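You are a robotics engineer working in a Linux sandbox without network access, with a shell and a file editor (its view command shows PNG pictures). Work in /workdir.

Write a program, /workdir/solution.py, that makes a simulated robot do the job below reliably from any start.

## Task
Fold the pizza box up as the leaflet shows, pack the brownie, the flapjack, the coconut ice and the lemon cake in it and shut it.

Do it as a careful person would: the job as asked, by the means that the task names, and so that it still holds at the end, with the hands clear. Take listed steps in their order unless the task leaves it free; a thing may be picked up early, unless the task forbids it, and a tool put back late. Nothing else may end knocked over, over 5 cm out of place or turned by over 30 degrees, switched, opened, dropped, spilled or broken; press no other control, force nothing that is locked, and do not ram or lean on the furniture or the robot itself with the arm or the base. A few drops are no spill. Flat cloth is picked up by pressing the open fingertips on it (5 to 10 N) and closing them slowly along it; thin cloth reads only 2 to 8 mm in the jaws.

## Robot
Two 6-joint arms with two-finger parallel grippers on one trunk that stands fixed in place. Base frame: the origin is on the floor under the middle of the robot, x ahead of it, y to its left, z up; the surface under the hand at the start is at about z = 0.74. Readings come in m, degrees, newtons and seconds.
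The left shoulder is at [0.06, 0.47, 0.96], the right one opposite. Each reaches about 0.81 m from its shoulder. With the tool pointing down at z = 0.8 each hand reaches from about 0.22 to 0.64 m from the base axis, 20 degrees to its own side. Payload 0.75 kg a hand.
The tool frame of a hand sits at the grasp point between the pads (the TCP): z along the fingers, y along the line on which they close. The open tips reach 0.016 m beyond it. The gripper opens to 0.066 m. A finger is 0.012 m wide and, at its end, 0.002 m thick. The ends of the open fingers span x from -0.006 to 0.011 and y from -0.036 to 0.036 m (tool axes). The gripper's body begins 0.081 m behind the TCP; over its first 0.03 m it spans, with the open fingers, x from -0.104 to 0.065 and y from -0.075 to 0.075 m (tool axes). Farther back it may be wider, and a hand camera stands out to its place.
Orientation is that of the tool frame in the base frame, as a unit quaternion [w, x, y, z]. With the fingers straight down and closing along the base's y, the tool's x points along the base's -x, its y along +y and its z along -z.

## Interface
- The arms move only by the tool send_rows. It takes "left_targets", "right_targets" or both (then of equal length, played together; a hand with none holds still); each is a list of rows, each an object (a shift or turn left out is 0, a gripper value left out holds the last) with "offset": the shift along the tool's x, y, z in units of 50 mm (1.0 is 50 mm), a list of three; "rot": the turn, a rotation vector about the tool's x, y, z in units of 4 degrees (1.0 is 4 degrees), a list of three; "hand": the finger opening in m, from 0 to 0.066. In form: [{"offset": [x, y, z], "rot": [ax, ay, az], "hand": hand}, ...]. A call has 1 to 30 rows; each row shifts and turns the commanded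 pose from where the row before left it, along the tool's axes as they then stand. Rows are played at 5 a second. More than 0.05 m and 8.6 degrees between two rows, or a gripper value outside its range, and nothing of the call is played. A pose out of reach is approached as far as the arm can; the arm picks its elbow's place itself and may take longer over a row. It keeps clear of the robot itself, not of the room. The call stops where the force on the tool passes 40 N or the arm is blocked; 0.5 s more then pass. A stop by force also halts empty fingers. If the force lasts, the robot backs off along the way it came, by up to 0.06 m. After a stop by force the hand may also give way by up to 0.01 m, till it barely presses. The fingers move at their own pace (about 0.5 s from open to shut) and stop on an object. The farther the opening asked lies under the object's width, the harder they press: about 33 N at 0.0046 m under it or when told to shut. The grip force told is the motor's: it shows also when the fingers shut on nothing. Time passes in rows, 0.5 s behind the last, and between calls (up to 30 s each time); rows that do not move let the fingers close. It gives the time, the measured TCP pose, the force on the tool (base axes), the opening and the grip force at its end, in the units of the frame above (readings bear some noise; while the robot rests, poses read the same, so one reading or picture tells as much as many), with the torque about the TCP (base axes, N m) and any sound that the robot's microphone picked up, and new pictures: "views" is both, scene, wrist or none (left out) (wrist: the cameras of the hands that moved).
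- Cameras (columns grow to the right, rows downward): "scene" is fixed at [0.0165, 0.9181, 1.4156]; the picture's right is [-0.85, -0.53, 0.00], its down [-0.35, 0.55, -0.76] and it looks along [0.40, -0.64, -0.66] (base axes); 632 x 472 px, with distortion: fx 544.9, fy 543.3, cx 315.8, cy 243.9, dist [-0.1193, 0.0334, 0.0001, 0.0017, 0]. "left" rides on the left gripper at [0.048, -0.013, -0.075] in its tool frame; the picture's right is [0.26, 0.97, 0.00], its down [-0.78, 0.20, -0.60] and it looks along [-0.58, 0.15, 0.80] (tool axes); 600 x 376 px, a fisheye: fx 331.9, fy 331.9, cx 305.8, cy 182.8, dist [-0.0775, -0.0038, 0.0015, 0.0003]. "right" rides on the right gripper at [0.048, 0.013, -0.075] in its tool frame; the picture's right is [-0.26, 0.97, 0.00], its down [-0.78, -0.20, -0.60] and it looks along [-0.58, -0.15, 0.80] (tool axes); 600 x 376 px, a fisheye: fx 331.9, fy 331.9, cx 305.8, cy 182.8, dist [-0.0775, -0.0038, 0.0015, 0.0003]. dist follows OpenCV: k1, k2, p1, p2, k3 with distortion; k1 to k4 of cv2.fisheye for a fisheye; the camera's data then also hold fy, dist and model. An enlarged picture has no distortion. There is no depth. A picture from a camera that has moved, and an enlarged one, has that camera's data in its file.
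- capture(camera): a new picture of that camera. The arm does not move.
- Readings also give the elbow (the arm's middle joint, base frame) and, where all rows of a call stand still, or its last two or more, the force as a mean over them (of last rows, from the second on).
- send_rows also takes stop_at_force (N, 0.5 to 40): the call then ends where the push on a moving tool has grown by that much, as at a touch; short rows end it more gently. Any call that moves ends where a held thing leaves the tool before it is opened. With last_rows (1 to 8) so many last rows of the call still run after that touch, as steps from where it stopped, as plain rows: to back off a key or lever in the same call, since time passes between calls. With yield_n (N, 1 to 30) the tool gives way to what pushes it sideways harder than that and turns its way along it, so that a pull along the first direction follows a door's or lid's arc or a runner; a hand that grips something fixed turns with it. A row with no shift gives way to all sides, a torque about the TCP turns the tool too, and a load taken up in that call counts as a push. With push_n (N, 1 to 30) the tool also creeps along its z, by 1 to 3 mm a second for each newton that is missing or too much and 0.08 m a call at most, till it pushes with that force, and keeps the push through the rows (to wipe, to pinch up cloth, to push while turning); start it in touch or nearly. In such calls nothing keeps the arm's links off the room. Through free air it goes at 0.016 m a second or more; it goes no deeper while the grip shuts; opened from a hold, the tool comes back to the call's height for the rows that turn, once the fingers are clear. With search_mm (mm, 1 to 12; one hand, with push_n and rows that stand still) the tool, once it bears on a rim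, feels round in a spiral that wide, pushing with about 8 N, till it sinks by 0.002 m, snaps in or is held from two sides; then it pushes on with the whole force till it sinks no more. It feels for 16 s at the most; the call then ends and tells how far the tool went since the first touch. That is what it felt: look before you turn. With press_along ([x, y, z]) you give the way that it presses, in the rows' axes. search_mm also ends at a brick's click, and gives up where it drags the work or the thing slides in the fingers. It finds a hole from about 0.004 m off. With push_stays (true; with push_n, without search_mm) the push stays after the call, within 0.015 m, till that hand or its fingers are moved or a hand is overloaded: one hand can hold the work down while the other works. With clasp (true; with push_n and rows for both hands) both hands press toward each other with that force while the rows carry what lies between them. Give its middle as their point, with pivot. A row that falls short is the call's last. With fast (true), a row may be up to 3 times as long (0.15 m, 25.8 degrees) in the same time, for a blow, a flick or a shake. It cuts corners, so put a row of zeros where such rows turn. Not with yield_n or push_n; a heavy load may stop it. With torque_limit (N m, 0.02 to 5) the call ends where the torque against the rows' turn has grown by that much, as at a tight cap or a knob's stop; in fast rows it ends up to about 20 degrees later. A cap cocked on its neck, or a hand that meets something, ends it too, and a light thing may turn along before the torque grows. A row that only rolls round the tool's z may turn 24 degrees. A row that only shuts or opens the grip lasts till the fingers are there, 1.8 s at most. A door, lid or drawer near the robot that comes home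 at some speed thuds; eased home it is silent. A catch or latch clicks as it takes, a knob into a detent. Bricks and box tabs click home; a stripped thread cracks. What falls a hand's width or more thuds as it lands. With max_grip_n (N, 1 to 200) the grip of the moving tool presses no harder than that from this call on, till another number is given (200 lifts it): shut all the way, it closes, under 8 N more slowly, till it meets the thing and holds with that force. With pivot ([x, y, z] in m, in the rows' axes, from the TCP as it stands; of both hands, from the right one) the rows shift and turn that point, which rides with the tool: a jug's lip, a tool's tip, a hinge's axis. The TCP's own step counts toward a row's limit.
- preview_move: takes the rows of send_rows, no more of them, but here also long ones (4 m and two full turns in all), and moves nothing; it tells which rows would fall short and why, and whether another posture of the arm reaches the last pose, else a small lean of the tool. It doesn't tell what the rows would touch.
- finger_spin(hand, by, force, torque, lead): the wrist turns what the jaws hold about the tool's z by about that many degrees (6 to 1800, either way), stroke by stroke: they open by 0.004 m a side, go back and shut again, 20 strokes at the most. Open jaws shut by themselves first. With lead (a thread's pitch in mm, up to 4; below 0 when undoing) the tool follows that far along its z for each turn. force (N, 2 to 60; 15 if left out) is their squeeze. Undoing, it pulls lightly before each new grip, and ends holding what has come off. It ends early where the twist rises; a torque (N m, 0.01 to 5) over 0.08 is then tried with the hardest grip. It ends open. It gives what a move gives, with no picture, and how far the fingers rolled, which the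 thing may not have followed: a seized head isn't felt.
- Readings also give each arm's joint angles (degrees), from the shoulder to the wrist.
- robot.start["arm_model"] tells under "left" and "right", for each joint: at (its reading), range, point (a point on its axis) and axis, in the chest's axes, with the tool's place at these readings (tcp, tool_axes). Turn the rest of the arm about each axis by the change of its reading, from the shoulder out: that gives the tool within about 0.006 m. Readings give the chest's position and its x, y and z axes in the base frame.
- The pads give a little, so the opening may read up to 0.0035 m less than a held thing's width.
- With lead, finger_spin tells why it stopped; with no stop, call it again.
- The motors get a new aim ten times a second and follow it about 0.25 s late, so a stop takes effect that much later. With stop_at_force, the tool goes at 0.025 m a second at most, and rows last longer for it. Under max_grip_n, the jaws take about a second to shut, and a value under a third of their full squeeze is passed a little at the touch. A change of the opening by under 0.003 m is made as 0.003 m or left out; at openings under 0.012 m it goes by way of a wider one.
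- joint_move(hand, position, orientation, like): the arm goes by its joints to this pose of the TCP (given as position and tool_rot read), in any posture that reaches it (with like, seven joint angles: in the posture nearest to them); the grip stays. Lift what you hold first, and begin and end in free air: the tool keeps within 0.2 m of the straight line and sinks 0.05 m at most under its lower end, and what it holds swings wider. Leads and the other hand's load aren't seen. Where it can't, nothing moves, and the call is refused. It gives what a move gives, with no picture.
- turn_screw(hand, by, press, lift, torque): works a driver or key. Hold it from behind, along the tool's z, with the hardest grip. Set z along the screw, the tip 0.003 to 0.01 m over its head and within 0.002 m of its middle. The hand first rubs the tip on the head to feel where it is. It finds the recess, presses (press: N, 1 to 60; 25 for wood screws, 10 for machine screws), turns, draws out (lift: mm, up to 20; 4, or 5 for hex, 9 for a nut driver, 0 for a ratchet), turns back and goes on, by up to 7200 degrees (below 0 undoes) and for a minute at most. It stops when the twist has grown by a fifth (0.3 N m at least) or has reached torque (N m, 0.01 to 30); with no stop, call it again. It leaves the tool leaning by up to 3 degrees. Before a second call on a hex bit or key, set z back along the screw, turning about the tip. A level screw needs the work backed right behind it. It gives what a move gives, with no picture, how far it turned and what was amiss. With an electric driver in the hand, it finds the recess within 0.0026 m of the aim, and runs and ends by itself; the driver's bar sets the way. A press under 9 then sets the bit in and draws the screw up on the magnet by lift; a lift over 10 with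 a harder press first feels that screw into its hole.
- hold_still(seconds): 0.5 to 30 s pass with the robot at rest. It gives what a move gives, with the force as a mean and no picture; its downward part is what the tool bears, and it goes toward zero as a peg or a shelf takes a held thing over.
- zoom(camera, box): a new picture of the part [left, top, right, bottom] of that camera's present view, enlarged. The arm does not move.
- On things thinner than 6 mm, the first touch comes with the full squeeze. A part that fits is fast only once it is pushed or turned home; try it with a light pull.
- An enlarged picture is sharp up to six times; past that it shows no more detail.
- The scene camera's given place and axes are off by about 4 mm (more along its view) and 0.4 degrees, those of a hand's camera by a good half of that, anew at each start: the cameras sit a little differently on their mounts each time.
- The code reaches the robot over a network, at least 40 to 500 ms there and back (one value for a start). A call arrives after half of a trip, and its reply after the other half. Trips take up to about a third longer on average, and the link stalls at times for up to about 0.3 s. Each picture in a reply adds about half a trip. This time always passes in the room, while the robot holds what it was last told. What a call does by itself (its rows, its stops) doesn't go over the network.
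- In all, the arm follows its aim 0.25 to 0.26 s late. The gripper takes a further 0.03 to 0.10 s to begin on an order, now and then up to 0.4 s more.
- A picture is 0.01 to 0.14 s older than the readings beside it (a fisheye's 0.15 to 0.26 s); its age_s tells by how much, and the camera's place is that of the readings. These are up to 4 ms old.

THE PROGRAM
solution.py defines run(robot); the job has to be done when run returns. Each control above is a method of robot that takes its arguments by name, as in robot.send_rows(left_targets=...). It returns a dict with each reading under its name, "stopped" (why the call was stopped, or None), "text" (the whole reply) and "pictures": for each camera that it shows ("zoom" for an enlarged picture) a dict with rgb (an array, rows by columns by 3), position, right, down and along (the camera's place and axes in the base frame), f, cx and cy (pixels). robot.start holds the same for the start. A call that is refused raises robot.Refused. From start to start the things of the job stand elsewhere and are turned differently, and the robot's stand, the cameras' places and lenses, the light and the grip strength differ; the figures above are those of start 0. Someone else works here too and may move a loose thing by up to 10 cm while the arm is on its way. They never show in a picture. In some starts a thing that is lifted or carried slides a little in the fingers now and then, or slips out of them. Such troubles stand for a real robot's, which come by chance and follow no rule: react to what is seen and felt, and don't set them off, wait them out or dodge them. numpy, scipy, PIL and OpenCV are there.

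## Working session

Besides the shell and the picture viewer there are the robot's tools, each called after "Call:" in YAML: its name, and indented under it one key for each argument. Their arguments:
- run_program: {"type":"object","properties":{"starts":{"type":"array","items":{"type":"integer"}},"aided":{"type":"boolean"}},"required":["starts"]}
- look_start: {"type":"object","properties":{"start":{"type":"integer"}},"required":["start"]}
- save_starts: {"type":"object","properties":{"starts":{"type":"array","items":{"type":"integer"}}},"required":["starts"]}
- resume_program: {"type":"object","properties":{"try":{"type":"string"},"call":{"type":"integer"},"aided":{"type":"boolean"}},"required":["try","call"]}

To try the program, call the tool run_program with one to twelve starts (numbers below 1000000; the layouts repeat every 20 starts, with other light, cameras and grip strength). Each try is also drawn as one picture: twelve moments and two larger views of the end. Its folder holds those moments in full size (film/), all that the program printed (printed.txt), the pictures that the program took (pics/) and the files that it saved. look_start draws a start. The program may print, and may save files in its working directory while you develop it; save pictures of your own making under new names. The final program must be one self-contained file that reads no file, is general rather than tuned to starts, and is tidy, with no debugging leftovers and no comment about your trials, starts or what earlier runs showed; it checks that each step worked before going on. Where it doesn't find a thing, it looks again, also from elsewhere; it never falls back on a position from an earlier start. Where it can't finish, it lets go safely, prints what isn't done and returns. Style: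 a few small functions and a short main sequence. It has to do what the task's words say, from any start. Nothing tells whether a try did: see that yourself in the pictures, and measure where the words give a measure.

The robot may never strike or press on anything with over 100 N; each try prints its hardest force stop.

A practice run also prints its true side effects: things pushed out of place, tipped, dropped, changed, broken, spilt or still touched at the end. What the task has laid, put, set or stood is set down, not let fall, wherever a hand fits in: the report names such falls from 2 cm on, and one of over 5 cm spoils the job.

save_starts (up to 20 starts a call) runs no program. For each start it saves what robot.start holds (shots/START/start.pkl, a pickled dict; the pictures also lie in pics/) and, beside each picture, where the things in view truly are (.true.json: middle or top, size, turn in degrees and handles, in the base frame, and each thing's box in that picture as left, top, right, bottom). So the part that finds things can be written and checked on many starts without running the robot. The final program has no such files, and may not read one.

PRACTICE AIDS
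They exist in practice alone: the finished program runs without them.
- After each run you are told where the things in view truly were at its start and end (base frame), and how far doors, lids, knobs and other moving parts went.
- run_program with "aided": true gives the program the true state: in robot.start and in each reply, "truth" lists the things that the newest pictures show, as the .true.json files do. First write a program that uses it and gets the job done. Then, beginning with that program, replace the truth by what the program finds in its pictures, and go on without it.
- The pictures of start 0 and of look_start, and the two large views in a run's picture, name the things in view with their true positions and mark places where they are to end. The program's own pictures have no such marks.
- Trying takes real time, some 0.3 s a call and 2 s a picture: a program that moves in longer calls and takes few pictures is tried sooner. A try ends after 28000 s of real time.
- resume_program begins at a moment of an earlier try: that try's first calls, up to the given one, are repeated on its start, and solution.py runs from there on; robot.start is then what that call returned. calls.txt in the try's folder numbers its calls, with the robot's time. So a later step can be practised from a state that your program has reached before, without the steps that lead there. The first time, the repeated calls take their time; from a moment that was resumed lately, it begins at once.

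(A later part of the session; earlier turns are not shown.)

```bash
cd /workdir; cat dev/cake.py dev/cal.py dev/room.py dev/main.py
```

```text
# ------------------------------------------------------------------ seeing the cakes
CAKE, THICK, SLAB = 48, 22, 8
# name: least hue, greatest hue, least chroma, and how far down from its top the cake has that colour
COLOURS = {'brownie': (10, 52, 0.17, THICK), 'flapjack': (52, 74, 0.47, THICK),
           'coconut ice': (-35, 5, 0.09, THICK / 2), 'lemon cake': (76, 115, 0.08, THICK)}


def cake_evidence(view, name):
    """1 where the picture has the cake's colour, -1 where it has another, 0 where it is dark or burnt out."""
    red, green, blue = np.moveaxis(np.log(view.rgb + 8), 2, 0)
    hue, chroma = atan(green - blue, red - green), np.hypot(green - blue, red - green)
    low, high, least, _ = COLOURS[name]
    clear = view.picture['rgb'].min(2) < 250
    return np.where((low < hue) & (hue < high) & (chroma > least), 1.0, -1.0 * (view.rgb[..., 1] > 90)) * clear


def find_cake(views, name, middle, reach, base=SLAB):
    """The best square of the cake's colour within reach of `middle`: (x, y, height of its middle, yaw), and its match."""
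    cell = 1 + (reach > 100)
    steps = np.arange(-reach - 40, reach + 40.1, cell)
    grid = np.stack(np.meshgrid(middle[0] + steps, middle[1] + steps, [base + THICK], indexing='ij'), -1)[:, :, 0]
    total, count = 0, 0.2
    for view in views:
        evidence, weight = cake_evidence(view, name), (view.eye[2] / norm(grid - view.eye)) ** 4
        seen = np.mean([view.sample(evidence, view.project(grid - depth * Z)) for depth in (0, COLOURS[name][3])], 0)
        total, count = total + weight * seen, count + weight * (seen != 0)
    patch, best = np.mgrid[-40:41:cell, -40:41:cell, :1][..., 0].T.swapaxes(0, 1), (-np.inf,)
    for yaw in np.arange(0, 90, 1.5 * cell):
        out = abs(patch @ rot(Z, yaw)).max(2) - CAKE / 2
        inside, around = np.clip(0.5 - out / cell, 0, 1), np.clip(0.5 - (out - 5) / cell, 0, 1)
        kernel = 0.7 * inside / inside.sum() - 0.3 * (around - inside) / (around - inside).sum()
        match = cv2.filter2D(total / count, -1, kernel, borderType=cv2.BORDER_CONSTANT)
        best = max(best, (match.max(), *grid.reshape(-1, 3)[match.argmax(), :2], base + THICK / 2, yaw))
    return vec(*best[1:]), best[0]


def find_cakes(views):
    """The four cakes, sought round the one that shows best, and the second worst of their matches."""
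    surest = max((find_cake(views, name, (430, -150), 260) for name in list(COLOURS)[:3]), key=lambda found: found[1])[0]
    found = {name: find_cake(views, name, surest, 130) for name in COLOURS}
    return {name: cake for name, (cake, _) in found.items()}, sorted(match for _, match in found.values())[1]


# ------------------------------------------------------------------ calibration
# Viewpoints: x and y from the box's middle, z, then yaw, lean and the direction of the lean.
SURVEY = {'left': [(-100, 110, 170, 0, 0, 0), (-40, 220, 130, -90, 0, 0), (-10, 320, 150, -120, 20, 90),
                   (-50, 100, 120, -90, 35, 0), (20, 100, 120, -90, 35, 180), (-50, 0, 130, 0, 30, 90),
                   (-50, 40, 130, 90, 10, 90), (-50, 200, 140, 90, 30, 90), (-80, 260, 140, 0, 25, -90)],
          'right': [(-80, -250, 200, 60, 10, -110), (-40, -260, 130, 90, 0, 0), (-80, -170, 130, 0, 30, -90),
                    (-50, -150, 130, -90, 40, -110), (0, -220, 150, 130, 20, 180), (-120, -220, 140, 45, 20, 0)]}
LEAFLET_SLOPE = 0.36


def look_from(hand, box, p, R):
    """Look from p or near it: within reach, and no farther out than the blank shows the table to be clear."""
    points = p + hull(OPEN) @ R.T
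    p[0] = max(240, p[0] - max(0, np.max(points[:, 0] - LEAFLET_SLOPE * points[:, 2]) - max(450, box.place[0] + 100)))
    spots = np.linspace(p, vec(min(p[0], 330), 380 * hand.side, p[2]), 20)
    hand.travel(spots[np.minimum(slack(posture(hand.side, spots, R)), 6).argmax()], R, OPEN)
    return hand.look().balance()


def sighting(view, box):
    """The camera's pose in the box frame, measured in one picture of the flat blank, with its covariance."""
    _, nudge, covariance, support = view.fit(box, (0.01, 0.01), (20, 5), {})
    pivot, R = view.eye + view.axes @ vec(0, 30, 100) + nudge[:3], rot(nudge[3:]) @ view.axes
    noise = covariance[3:9, 3:9] + np.diag(np.repeat([0.9, 0.2], 3) ** 2)
    B = box.axes()
    return view, (pivot - box.at(0, 0)) @ B, B.T @ R, np.linalg.inv(np.linalg.cholesky(noise)), support


def adjust(hands, box, sightings):
    """Find the joint offsets, camera mounts and box place that explain the sightings; returns their misfits."""
    def misfits(x):
        B, errors = rot(Z, x[2]), []
        for view, pivot, R, whiten, _ in sightings:
            eye, axes = view.hand.camera(view.q, *x[3:].reshape(2, 2, 6)[hands.index(view.hand)])
            shift = B @ pivot + vec(*x[:2], 0) - eye - axes @ vec(0, 30, 100)
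            errors.append(whiten @ np.r_[shift, rotvec(B @ R @ axes.T)])
        return np.reshape(errors, (-1, 6))

    sd = np.tile(np.repeat([2.5, 2.5, 0.3], (6, 3, 3)), 2)
    x = np.r_[box.place, np.ravel([(hand.offsets, hand.mount_error) for hand in hands])]
    x = least_squares(lambda x: np.r_[misfits(x).ravel(), x[3:] / sd], x, loss='soft_l1', f_scale=2, ftol=1e-4).x
    box.place = x[:3]
    for hand, (offsets, mount_error) in zip(hands, x[3:].reshape(2, 2, 6)):
        hand.offsets, hand.mount_error = offsets, mount_error
    return norm(misfits(x))


def calibrate(hands):
    """Find the flat blank and use it as a target for both arms and their cameras; returns it and the pictures."""
    for y in (240, 140, 340):
        for hand in hands:
            hand.offsets, hand.mount_error = np.zeros(6), np.zeros(6)
        hands[0].travel(vec(270, y, 260), tool(0), OPEN)
        views, sightings = [hands[0].look().balance()], []
        box = views[0].search(Box((350, 200, 0)), 200, 45)
        for hand in hands:
            for x, y, z, *attitude in SURVEY[hand.name]:
                views.append(look_from(hand, box, box.at(0, 0) + (x, y, z), tool(*attitude)))
                best = max((sighting(views[-1], seen) for seen in (box, views[-1].search(box, 50, 9))), key=lambda s: s[-1])
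                sightings += [best] * int(best[-1] > 40)
                misfits = adjust(hands, box, sightings)
            hand.park()
        if np.sum(misfits < 6) >= 13:
            return box, views
    raise Trouble('the flat box is not to be seen clearly')


# ------------------------------------------------------------------ finding room
CELL = 5.0
XS, YS = np.arange(60, 860, CELL), np.arange(-520, 920, CELL)
CELLS = np.stack(np.meshgrid(XS, YS, [0.0], indexing='ij'), -1)[:, :, 0]
PLACES = np.mgrid[240:481:10, 20:441:14, -32:33:8].reshape(3, -1).T.astype(float)
HANDY_PLACE = vec(370, 160, 0)
ENOUGH, AMPLE = 7, 20


class Table:
    """Where the slab lies, where the table's near edge is, and how far back it is clear at each y."""

    def __init__(self, views, box, cakes):
        bare = box.covers(box.at(0, 0, 1e5), CELLS.reshape(-1, 3)).reshape(CELLS.shape[:2])
        for view in views:
            bare |= (view.sample(view.warmth, view.project(CELLS), 0) < -0.055) & (norm(CELLS - view.eye) < 3 * view.eye[2])
        bare = ndimage.binary_closing(bare, iterations=2)
        slab = ~bare & (np.min([norm(CELLS[..., :2] - cake[:2]) for cake in cakes], 0) < 90)
        run = np.zeros(bare.shape)
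        for i in range(len(XS)):
            run[i] = (run[i - 1] + CELL) * (bare[i] | slab[i])
        rows = run.max(0) > 200
        ends = XS[run.argmax(0)]
        self.near = np.percentile((ends - run.max(0))[rows], 30) + CELL
        self.far = ndimage.minimum_filter1d(np.interp(YS, YS[rows], ends[rows]), 5)
        self.slab = CELL * (ndimage.distance_transform_edt(~slab) - ndimage.distance_transform_edt(slab))

    def off_slab(self, points):
        cells = np.array([points[..., 0] - XS[0], points[..., 1] - YS[0]]) / CELL
        return ndimage.map_coordinates(self.slab, cells[..., None], order=1, mode='nearest')[..., 0]

    def clearance(self, points):
        """How far the points are from the leaflet and the other things at the back, and from the slab."""
        x, y, z = np.moveaxis(points, -1, 0)
        return np.minimum(np.interp(y, YS, self.far) + LEAFLET_SLOPE * z - x, np.maximum(self.off_slab(points), z - 30))


def off_platform(points):
    """How far the points are from the platform that the arms stand on."""
    return np.maximum(points[..., 0] - 178, np.maximum(points[..., 2] - 100, 20 - points[..., 2]))


class Bench:
    """The two hands, the box, the cakes and the table, as far as they are known."""

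    def __init__(self, robot):
        self.robot, self.left, self.right = robot, Hand(robot, 'left'), Hand(robot, 'right')
        self.left.other, self.right.other = self.right, self.left
        self.box = self.cakes = self.table = None
        self.stops = 0

    def moved(self, points, places):
        """Where the points would be if they went with the box to each of the places."""
        turns = rot(Z, places[:, 2] - self.box.place[2])
        return (points - self.box.at(0, 0)) @ turns.transpose(0, 2, 1) + (places * (1, 1, 0))[:, None]

    def box_room(self, places):
        points = self.moved(self.box.edges(Z)[0][::5], places)
        corners = self.moved(np.array([self.box.at(-86.5, v) for v in (-90, 90)]), places)
        return np.minimum(np.minimum(self.table.clearance(points), off_platform(points) + 10).min(1),
                          corners[..., 0].min(1) - self.table.near) + 5

    def hand_room(self, hand, way, places):
        """The least room that the hand has along the way, in mm, with a degree of a joint's range as 1.5 mm."""
        q, room, turns = NEUTRAL, np.inf, rot(Z, places[:, 2] - self.box.place[2])
        for p, R, gap, load in [(vec(*way[0][0][:2], max(110, way[0][0][2])), *way[0][1:3], FREE), *way]:
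            shape = np.r_[[0 * X, Y * gap / 2, -Y * gap / 2], hull(gap)]
            points, joints = self.moved(p + shape @ R.T, places), posture(hand.side, p, R)
            q = posture(hand.side, points[:, 0], turns @ R, q)
            true, read = (kinematics(hand.side, joints + k * (hand.give(joints, load)[0] - hand.offsets)) for k in (0, 1))
            drift = read[0] - true[0] + shape @ (read[1] - true[1]).T
            room = np.minimum(room, np.min([
                1.5 * slack(q - hand.offsets), self.table.clearance(points[:, 3:]).min(1),
                off_platform(points[:, 3:] + drift[3:]).min(1), off_platform(points[:, 3:]).min(1) + 4,
                points[:, :3, 0].min(1) - self.table.near + 100 * (p[2] > 12)], 0))
        return room

    def rooms(self, options, places):
        """The room for each option, a list of (hand, way), at each place; the earlier options are preferred."""
        return np.array([np.minimum(AMPLE, np.min([self.hand_room(*part, places) for part in option], 0)) - 0.5 * i
                         for i, option in enumerate(options.values())])

    def room(self, options):
        return self.rooms(options, self.box.place[None]).max()

    def choose(self, options):
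        return list(options)[self.rooms(options, self.box.place[None]).argmax()]

    def look_over(self, u, v, turn=-90):
        """Look at the box from above the point (u, v), or at the same part of it from as near as the left hand can go."""
        self.right.park()
        self.left.height = max(110, self.box.top() + 35)
        p, yaw = self.box.at(u, v, max(125, self.left.height)), self.box.place[2] + turn
        target = p + 70 * vec(cos(yaw), sin(yaw), 0)
        poses = [(spot, tool(atan(*(target - spot)[1::-1]) + swerve), OPEN, FREE)
                 for spot in np.linspace(p, vec(310, 280, p[2] + 40), 7) for swerve in (0, 30, -30)]
        self.left.travel(*poses[self.choose({i: [(self.left, [pose])] for i, pose in enumerate(poses)})][:3])
        return self.left.look().follow(self.box)

    def inspect(self, u, v, turn=-90):
        """See how the box lies; if it is not where it was, search for it from higher up."""
        for du, dv, y, yaw in ((0, 0, 0, 0), (-40, 40, 100, -90), (40, 70, -60, 40), (0, -50, 160, -30)):
            if self.look_over(u + du, v + dv, turn):
                return
            self.left.travel(vec(290, max(160, self.box.place[1] + 70 + y), max(240, self.left.height)), tool(yaw), OPEN)
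            self.left.look().follow(self.box, 130, 45)
        raise Trouble('the box is not to be seen clearly')

    def handles(self):
        """The ways to take the box by a standing side, which may lean in as long as its ears are straight."""
        box = self.box
        return {(name, turn, lean): [(self.left, [(box.bent({name: box.folds[name] + lean}).point(name, u, 0),
                                                   tool(box.place[2] + turn, lean, box.place[2] + 90 + 90 * np.sign(u)), 34, FREE)])]
                for lean in (0, 20) for name, u in (('near side', -115), ('far side', 115)) for turn in (-90, 90)
                if box.folds[name] > 50 and not (lean and box.folds[f'{name[:-5]} back ear'] > 20)}

    def carry(self, way, place):
        """Slide the box to a new place by the side that `way` leads to."""
        hand, box, (p, R, opening, _) = self.left, self.box, way[0]
        hand.travel(p + 50 * Z, R, opening)
        hand.go(p, R)
        hand.grip(0, 28)
        places = np.linspace(box.place, place, 5)[1:]
        hand.move(*[(point[0], rot(Z, yaw - box.place[2]) @ R, None, FREE)
                    for point, yaw in zip(self.moved(p[None], places), places[:, 2])], step=20)
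        box.place = place.copy()
        hand.grip(22, 200)
        hand.go(hand.goal()[0] + 50 * Z)

    def arrange(self, options):
        """Slide the box to a better place if none of the options has room where it is; tells whether it was moved."""
        room = lambda places: np.minimum(self.rooms(options, places).max(0), self.box_room(places))
        here, handles = self.box.place[None], self.handles()
        if room(here)[0] >= ENOUGH - 4 + 5 * self.stops or not handles:
            return False
        path = [here + t * (PLACES - here) for t in (0.25, 0.5, 0.75, 1)]
        clear = np.min([self.box_room(places) for places in path], 0) > min(ENOUGH, self.box_room(here)[0] - 3)
        reach = np.minimum(self.rooms(handles, here), np.min([self.rooms(handles, places) for places in path], 0))
        worth = np.where(clear & (reach.max(0) > 0), room(PLACES), -np.inf)
        best = np.argmax(worth - 0.025 * norm((PLACES - HANDY_PLACE) * (1, 1, 4)))
        if worth[best] < room(here)[0] + 4:
            return False
        handle = list(handles)[reach[:, best].argmax()]
        self.carry(handles[handle][0][1], PLACES[best])
        if self.box.folds[handle[0]] < 80:
            self.box.expect(handle[0], self.box.folds[handle[0]] + 4, 4)
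        return True

    def prepare(self, options, *viewpoint):
        """Bring the box to where one of options() has room, and return the key of the option to use."""
        for _ in range(2):
            if not self.arrange(options()):
                break
            self.inspect(*viewpoint)
        return self.choose(options())

    def withdraw(self):
        """Let go with both hands and park them, whichever can go first."""
        self.right.retreat()
        self.left.retreat()
        for hand in (self.right, self.left, self.right):
            with suppress(Stopped):
                hand.park()

    def persist(self, what, done, step, tries):
        """Repeat a step till done() sees that it has worked; after a stop the hands draw back first."""
        self.stops = 0
        for tries_left in range(tries, -1, -1):
            try:
                if done():
                    self.box.doubts.clear()
                    return
                if tries_left:
                    step()
            except Stopped:
                self.stops += 1
                self.withdraw()
        raise Trouble(what)


# ------------------------------------------------------------------ the job
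def fold_ears(bench):
    for name in EARS:
        fold_ear(bench, name, *(163, 20) if 'back' in name else (142, 3))


def fold_front(bench):
    crease(bench, 'inner', 80, 170, 10)
    crease(bench, 'front', 44, 94, 15)


def fold_lid(bench):
    crease(bench, 'far wing', 81, 160)
    crease(bench, 'near wing', 81, 160)
    crease(bench, 'flap', 50, 110)


def pack(bench):
    for name in SLOTS:
        pack_cake(bench, name)


STEPS = (survey, fold_sides, fold_ears, fold_front, lock_front, fold_lid, raise_lid, pack, shut_lid)


def run(robot):
    bench = Bench(robot)
    try:
        for step in STEPS:
            step(bench)
    except (Trouble, robot.Refused) as trouble:
        print(f'Not done: {trouble}')
    bench.withdraw()
```

```bash
cd /workdir; cat dev/ops.py
```

```text
# ------------------------------------------------------------------ creasing a panel with one hand
WIDTH = {'side': 51.5, 'wing': 44.4, 'flap': 42.5, 'inner': 55.4, 'front': 58.5}
LEEWAY = {'side': 55, 'wing': 30}
EARS = ('near back ear', 'far back ear', 'near front ear', 'far front ear')


def springback(angle):
    """The angle at which a crease rests after it has been folded to `angle`."""
    return max(0, 0.58 * (angle - 12))


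class Straddle:
    """A hand astride a crease: one fingertip, `inside` from it, pins the card while the other works the panel."""

    def __init__(self, hand, box, name, shift, twist):
        _, (u, v), outward, _ = PANELS['top' if name == 'inner' else name]
        self.hand, self.crease, self.out = hand, box.at(u, v + shift, 3), box.axes() @ vec(cos(outward), sin(outward), 0)
        self.upright, self.twist = tool(box.place[2] - (90 if outward % 180 == 0 else 0)), twist
        self.width, self.rest = WIDTH[name.split()[-1]], max(0, box.folds[name])
        self.rolled, self.reached = name == 'front', self.rest
        self.detour = 10 * self.out * (self.rolled and self.rest < 15)
        self.inside = min(40, 62 - self.width * cos(self.rest) - 0.06 * self.rest)
        self.force, self.wanted, self.extra = 0 * Z, 18 * Z, Z
        self.lean, self.lag, self.borne = 0, 0, 1

    def way(self):
        """The hand's course through a pass, under a usual load."""
        course = ((-4, OPEN, 0), (12, 60, 4), (20, 58, 4), (28, 54, 4), (36, 46, 4), (45, 20, 4))
        return [(*self.at(lean, gap)[:3], push(-26 * Z - drag * self.out)) for lean, gap, drag in course]

    def at(self, lean, gap, opening=None, z=0):
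        """The waypoint at a lean toward the card's middle. A sideways twist keeps the wrist from straightening."""
        twist, lean = self.twist * np.clip(lean - 16, 0, 18), lean + self.lag
        n = self.out * cos(lean) + Z * sin(lean)
        anchor = self.crease - self.inside * self.out + (z + 6 * abs(sin(twist))) * Z
        return (anchor + n * gap / 2, rot(n, twist) @ rot(np.cross(self.out, Z), lean) @ self.upright,
                gap if opening is None else opening, push(self.force, n * gap * (0.5 - self.borne)))

    def slid(self):
        """How far the pinning fingertip has gone inward, with the card or over it."""
        p, R = self.hand.pose()
        return (self.crease - p + R[:, 1] * np.sign(R[:, 1] @ self.out) * self.hand.gap / 2) @ self.out - self.inside

    def step(self, press, drag, lean, gap, opening, squeeze):
        """Go to a lean, pressing down and dragging inward, with corrections for how the last step ended."""
        hand, slid, n = self.hand, self.slid(), self.hand.pose()[1][:, 1]
        wanted = press * Z + max(0, min(drag, 0.38 * hand.force[2]) - 0.3 * max(0, slid - 4)) * self.out
        self.extra = np.clip(self.extra + (0.3, 0.3, 0.5) * (self.wanted - hand.force), (-7, -7, -9), (7, 7, 11))
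        self.wanted, self.force = wanted, -wanted - self.extra
        self.lag = np.clip(self.lag + 0.5 * (self.lean - np.degrees(np.arctan(n[2] / (n @ self.out)))), -4, 4) * (lean > 5)
        self.lean = lean
        return hand.move(self.at(lean, gap, opening, np.clip(slid, 0, 12) * sin(lean)), step=8, max_grip_n=squeeze)

    def share(self):
        """The part of the press that the pinning fingertip bears."""
        hand = self.hand
        turning = 1000 * hand.moment @ np.cross(Z, self.out) + TIP[2] * hand.force @ self.out
        return 0.5 + turning / (hand.gap * max(hand.force[2], 5))

    def land(self):
        """Set the pinning fingertip on the card and the other beyond the panel's edge."""
        self.hand.travel(*self.at(0, OPEN, z=110)[:3])
        self.lean, self.borne = (-2.8, 0.8) if self.rest < 4 else (-2, 1)
        p, *rest = self.at(self.lean, OPEN, z=self.width * sin(self.rest) + 8)
        self.hand.move(*[(p + self.detour + z * Z, *rest) for z in (55, 0) if self.detour.any()], (p, *rest))
        self.hand.settle(2.5)
        way, self.force = self.at(self.lean, OPEN), -14 * Z
        self.hand.move(way, self.at(self.lean, OPEN), step=15)

    def level(self, press, drag, opening):
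        """Bring the press up to strength, with a little of it on the outer fingertip so that it is down on the table."""
        for _ in range(6):
            self.step(press, drag, self.lean, self.hand.gap, opening, 5)
            error = 0.8 - self.share()
            if abs(error) < 0.13 and self.hand.force[2] > press - 2.5:
                return
            self.borne += min(error, 0.5) if error > -0.13 else -0.45

    def rise(self, lean):
        """The panel's angle less the hand's lean, while the panel's edge stays where it met the finger."""
        return np.degrees(np.arcsin(min(0.75, sin(self.rest) + self.inside / self.width * sin(lean))))

    def span(self, lean):
        return self.inside * cos(lean) + self.width * cos(self.rise(lean))

    def least(self, angle, lean):
        """The fingers' gap at which the panel stands at `angle`."""
        if angle - lean < 86:
            return self.inside * cos(lean) + self.width * cos(angle + 4 - lean)
        return self.inside * sin(angle) / sin(angle - lean)

    def angle(self):
        """How far the panel is folded, going by the fingers' gap."""
        angles = np.arange(self.lean, 175.0)
        return np.interp(-self.hand.gap, [-self.least(angle, self.lean) for angle in angles], angles)

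    def pinched(self, angle, vigour):
        """Lean over with the panel's edge between the fingers; tells whether the edge stayed with them."""
        hand, firm = self.hand, np.interp(self.rest + 5 * self.rolled, (3, 4, 9), (1, 0.5, 0))
        for lean in (self.lean + 0.4, -1.3, 0, 2, 5, 9, 14, 19, 25, 31) if firm > 0.7 else (2, 8, 15, 22, 29, 36, 41, 45):
            hold = firm * vigour * np.interp(lean, (-3, 0, 2, 19, 31), (0.3, 0.85, 1, 1, 0.8))
            squeeze = 7.5 - lean / 10 + 11 * hold
            gap, least = hand.gap + self.span(lean) - self.span(self.lean), self.least(angle, lean) if lean > 9 else 0
            held = self.step(22 + 8.5 * firm, max(min(4, lean / 4), 12 * hold), lean,
                             max(least, gap - 0.5), max(least - 1, gap - 3 - squeeze / 4), squeeze)
            if not held or self.rise(lean) < 22 and hand.gap < gap - 2.5 - squeeze / 8 and lean > 2:
                return False
            self.reached = lean + self.rise(lean) + 2 if self.rise(lean) < 22 else self.angle()
            if self.reached > angle - 4 or lean > 25 and self.inside + self.slid() < 5:
                return False
        return firm < 0.7

    def fold(self, angle, vigour):
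        """Pinch the panel's edge, lean the hand and close it, till the panel is at `angle` or goes no farther."""
        hand, least = self.hand, self.least(angle, 45)
        self.land()
        if self.rest < 4:
            self.level(24, 0, OPEN)
        self.step(24 if self.rest < 4 else 20, 0, self.lean, 62, 60, 5)
        hand.grip(54, 5)
        if self.rest < 4:
            self.level(30, 2, 54)
            self.borne += 0.2
        if not self.pinched(angle, vigour):
            return
        while self.reached < angle - 4 and self.rise(45) > 31:
            gap = hand.gap
            self.step(24, 4, 45, max(least, gap - 5), max(least - 2, gap - 7), 5 if gap > 0.75 * self.inside else 14)
            self.reached = self.angle()
            if hand.gap > gap - 1 or self.inside + self.slid() < 5:
                return

    def pull(self, distance):
        """Draw the box outward with the pinning fingertip, which catches in the crease of the half-raised panel."""
        self.land()
        self.force = 4 * self.out - 10 * Z
        start = self.at(6, OPEN)
        self.crease = self.crease + (distance + self.inside) * self.out
        self.hand.move(start, self.at(6, OPEN), step=8)
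        self.force = 0 * Z
        self.hand.move(self.at(6, OPEN, z=4), self.at(6, OPEN, z=100))

    def leave(self):
        """Let the panel spring back while the card is still pinned, then lift off."""
        hand = self.hand
        self.force, self.lag, gap = -10 * Z, 0, hand.gap
        hand.move(self.at(self.lean, gap, hand.opening))
        hand.move(self.at(self.lean, gap + 3), self.at(self.lean / 2, OPEN, max(gap + 3, OPEN - 12)), self.at(1, OPEN),
                  step=12, max_grip_n=200)
        self.force = 0 * Z
        p, *rest = self.at(1, OPEN, z=4)
        hand.move((p, *rest), *[(p - 8 * self.rolled * self.out + z * Z, *rest) for z in (10, 100)])


def straddles(bench, name):
    leeway = LEEWAY.get(name.split()[-1], 0)
    return {(shift, twist): [(bench.left, Straddle(bench.left, bench.box, name, shift, twist).way())]
            for shift in (0, -leeway, leeway) for twist in (0, 1, -1)}


def crease(bench, name, enough, angle, dwell=0):
    """Fold a panel over to `angle`, pass by pass, till it rests at `enough` degrees or more."""
    box, (_, (u, v), outward, _) = bench.box, PANELS[name]
    viewpoint = lambda out: (u + out * cos(outward), v + out * sin(outward), -90 * (outward % 180 == 0))
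    vigours = cycle((1, 1, 1.25, 0.85))

    def done():
        if 0 < box.folds[name] < 22:
            bench.look_over(*viewpoint(-110))
        if box.folds[name] > 55:
            bench.inspect(*viewpoint(-80))
        if box.folds[name] < 60:
            bench.inspect(*viewpoint(10))
        return box.folds[name] >= enough

    def step():
        straddle = Straddle(bench.left, box, name, *bench.prepare(lambda: straddles(bench, name), *viewpoint(10)))
        places = box.place + np.outer((0, 45), straddle.out)
        here, farther = bench.rooms(straddles(bench, name), places).max(0)
        if straddle.rest > 8 and here < min(0, farther - 5) and bench.box_room(places)[1] > -5:
            straddle.pull(45)
            box.place = places[1]
            return
        try:
            straddle.fold(angle, next(vigours))
        except Stopped:
            bench.stops += 1
        rest = max(straddle.rest, springback(straddle.reached))
        box.expect(name, rest, 3 + 0.35 * (rest - straddle.rest))
        box.doubts.update({ear: 7 for ear in EARS if PANELS[ear][0] == name and straddle.reached > 100})
        if name == 'front' and straddle.reached > 84:
            box.expect('inner', 77, 5)
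        if dwell and straddle.reached > angle - 25:
            bench.robot.hold_still(seconds=dwell)
        straddle.leave()

    bench.persist(f'the {name} panel is not folded', done, step, 16)


def fold_sides(bench):
    room = lambda name: min(ENOUGH, bench.room(straddles(bench, name)))
    for name in sorted(('far side', 'near side'), key=room, reverse=True):
        crease(bench, name, 75, 139, 15)


# ------------------------------------------------------------------ the ears and the front
def pin_way(box, u, v, z):
    """The shut fingertips coming down on the box, their broad way across it."""
    return [(box.at(u, v, z + height), tool(box.place[2], 28, box.place[2] - 90), 0, FREE) for height in (45, 8, 1)]


def pin(hand, way, newtons):
    hand.travel(*way[0][:3])
    hand.move(way[1])
    hand.settle(2)
    hand.move(way[2], (*way[2][:3], push(-newtons * Z)))


def unpin(hand):
    p, R = hand.goal()
    hand.move((p, R, None, FREE), (p + 15 * Z, R, None, FREE), (p - 90 * R[:, 2], R, None, FREE))


def ear_point(box, name, fold, side=90, opening=0, rise=0):
    """The left hand on an ear's faces, with the ear and its side folded that far."""
    su, sv = np.sign(PANELS[name][1])
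    bent, turn = box.bent({PANELS[name][0]: side, name: fold}), box.place[2] + su * sv * fold
    return bent.point(name, su * 121, sv * 135) + rise * Z, tool(turn - 90 * su * sv, 12, turn + 90), opening, FREE


def fold_ear(bench, name, angle, dwell):
    """Turn an ear in to `angle` with the left hand, while the right one pins the card."""
    box, left, (su, sv) = bench.box, bench.left, np.sign(PANELS[name][1])
    viewpoint, rest = (-45 * su, 95 * sv, 90 * su - 90), springback(angle) + 4
    pinning = lambda: pin_way(box, -62 * su * (sv < 0), -184, 3)
    turning = lambda first, last: [ear_point(box, name, fold) for fold in np.linspace(first, last, 9)]

    def done():
        bench.inspect(*viewpoint)
        return box.folds[name] > rest - 14

    def step():
        bench.prepare(lambda: {0: [(bench.right, pinning()), (left, [ear_point(box, name, 0, 78, 36), *turning(0, angle)])]}, *viewpoint)
        start, side = box.folds[name], box.folds[PANELS[name][0]]
        left.travel(*ear_point(box, name, start, side, 36, 45)[:3])
        pin(bench.right, pinning(), 15)
        left.move(ear_point(box, name, start, side, 36))
        left.settle()
        left.grip(0, 20)
        box.expect(name, rest, 12)
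        left.move(*turning(start, angle))
        bench.robot.hold_still(seconds=dwell)
        left.move(*turning(angle, rest + 8))
        left.move(ear_point(box, name, rest, 85, 26), ear_point(box, name, rest, 85, 26, 45), max_grip_n=200)
        unpin(bench.right)

    bench.persist(f'the {name} is not folded in', done, step, 4)


LOCKED = {'front': 90, 'top': 78, 'inner': 101, 'near side': 89, 'far side': 89, 'near front ear': 90, 'far front ear': 90}
SPRUNG = {'front': 51, 'top': 2, 'inner': 85, 'near side': 81, 'far side': 81, 'near front ear': 81, 'far front ear': 81}


def roll_point(box, tip, gap, lean, press=0, drag=0):
    """The left hand across the front wall: one fingertip at `tip` (v, z), the other outside and lower by the lean."""
    R = rot(box.axes() @ X, lean) @ tool(box.place[2], np.interp(gap, (11, 30), (8, 0)), box.place[2])
    return box.at(52, *tip) - R[:, 1] * gap / 2, R, gap, push(box.axes() @ vec(0, drag, -press))


def hold_way(box):
    """The right hand coming down on the faces of the near side."""
    R = rot(box.axes() @ Y, -8) @ tool(box.place[2] + 90, 22, box.place[2] - 90)
    return [(box.at(-92, 8, 36) - back * R[:, 2], R, 34, FREE) for back in (85, 0)]


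def press_way(box):
    """The right hand's shut fingertips coming down on the front wall's top."""
    R = tool(box.place[2] + 90, 18, box.place[2] + 177)
    return [(box.at(-58, v, z) - back * R[:, 2], R, 0, push(-newtons * Z))
            for v, z, back, newtons in ((-220, 80, 40, 0), (-84, 110, 40, 0), (-84, 66, 0, 0), (-84, 56, 0, 34))]


def roll_over(hand, other, box):
    """Stand the front wall up and push the inner wall down over the ears; tells whether it went down.

    The other hand keeps the box from sliding, but gives way a little under the push."""
    at = lambda *values: roll_point(box, *values)
    _, v, z = (box.point('inner', 0, -184) - box.at(0, 0)) @ box.axes()
    hand.travel(*at((v - 2, 108), 54, 4)[:3])
    other.travel(*press_way(box)[0][:3])
    other.move(press_way(box)[1], *hold_way(box))
    other.grip(0, 14)
    hand.move(at((v - 2, max(z, 66) + 8), 54, 6), at((min(v + 8, -76), max(z, 70) - 4), 54, 12), at((-76, 66), 52, 18, 1), step=12)
    hand.move(at((-62, 66), 46, 21, 1, 1), step=6, max_grip_n=14)
    for given in (10, 4, 4):
        box.place = box.place + box.axes() @ vec(0, given, 0)
        hand.move(*[at((-53, 65), 42, 21, 0, 3)] * 3, step=4)
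        hand.move(at((-54, 52), 40, 18, 3, 3), at((-58, 43), 36, 14, 5, 3), at((-63, 37), 31, 10, 6, 1.5), step=4)
        if rolled := hand.pose()[0][2] < hand.goal()[0][2] + 7:
            break
    other.grip(34, 200)
    other.move(hold_way(box)[0])
    return rolled


def pinch_walls(hand, box):
    """Squeeze the inner wall against the front wall, easing off between squeezes to let the fingers slide down."""
    hand.move(roll_point(box, (-74, 28), 20, 5, 7, 1), roll_point(box, (-82, 20), 11, 0, 5), step=5)
    for _ in range(3):
        hand.grip(0, 20)
        hand.move((*roll_point(box, (-83, 19), 10, 0)[:2], None, push(-6 * Z)))
        hand.grip(0, 8)
        if hand.gap < 15:
            break
    return 6.5 < hand.gap < 18


def press_top(hand, box):
    """Press on the front wall's top, harder and harder, till the tabs click into their slots."""
    hand.move(press_way(box)[1])
    hand.look().follow(box, 0, 0)
    away, above, near, on = press_way(box)
    hand.move(near)
    hand.settle(1.5)
    with suppress(Stopped):
        for newtons in (8, 16, 22, 26, 30, 33, 36):
            hand.move((*on[:3], push(-newtons * Z)))
            if 'click' in hand.reply['text']:
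                break
    hand.move(near, above, away)


def lock_front(bench):
    box, left, right, viewpoint = bench.box, bench.left, bench.right, (-90, -40, 0)
    rolling = lambda: [roll_point(box, *values) for values in (((-105, 90), 54, 6), ((-43, 65), 42, 21), ((-72, 19), 11, 0))]

    def done():
        bench.inspect(*viewpoint)
        return box.folds['front'] > 80 and box.folds['top'] > 60

    def step():
        bench.prepare(lambda: {0: [(right, press_way(box) + hold_way(box)), (left, rolling())]}, *viewpoint)
        outcomes = [SPRUNG]
        try:
            if roll_over(left, right, box) and pinch_walls(left, box):
                outcomes = [LOCKED, {**SPRUNG, 'top': 32}]
                box.folds.update({**LOCKED, 'top': 57, 'inner': 121})
                box.doubts = {}
                press_top(right, box)
        finally:
            box.folds.update(outcomes[0])
            box.outcomes, box.doubts = outcomes[1:], {'front': 5, 'top': 4, 'inner': 6}
        left.grip(OPEN, 200)
        left.go(left.goal()[0] + 95 * Z)

    bench.persist('the inner wall is not locked', done, step, 5)
    box.folds.update(LOCKED)
```

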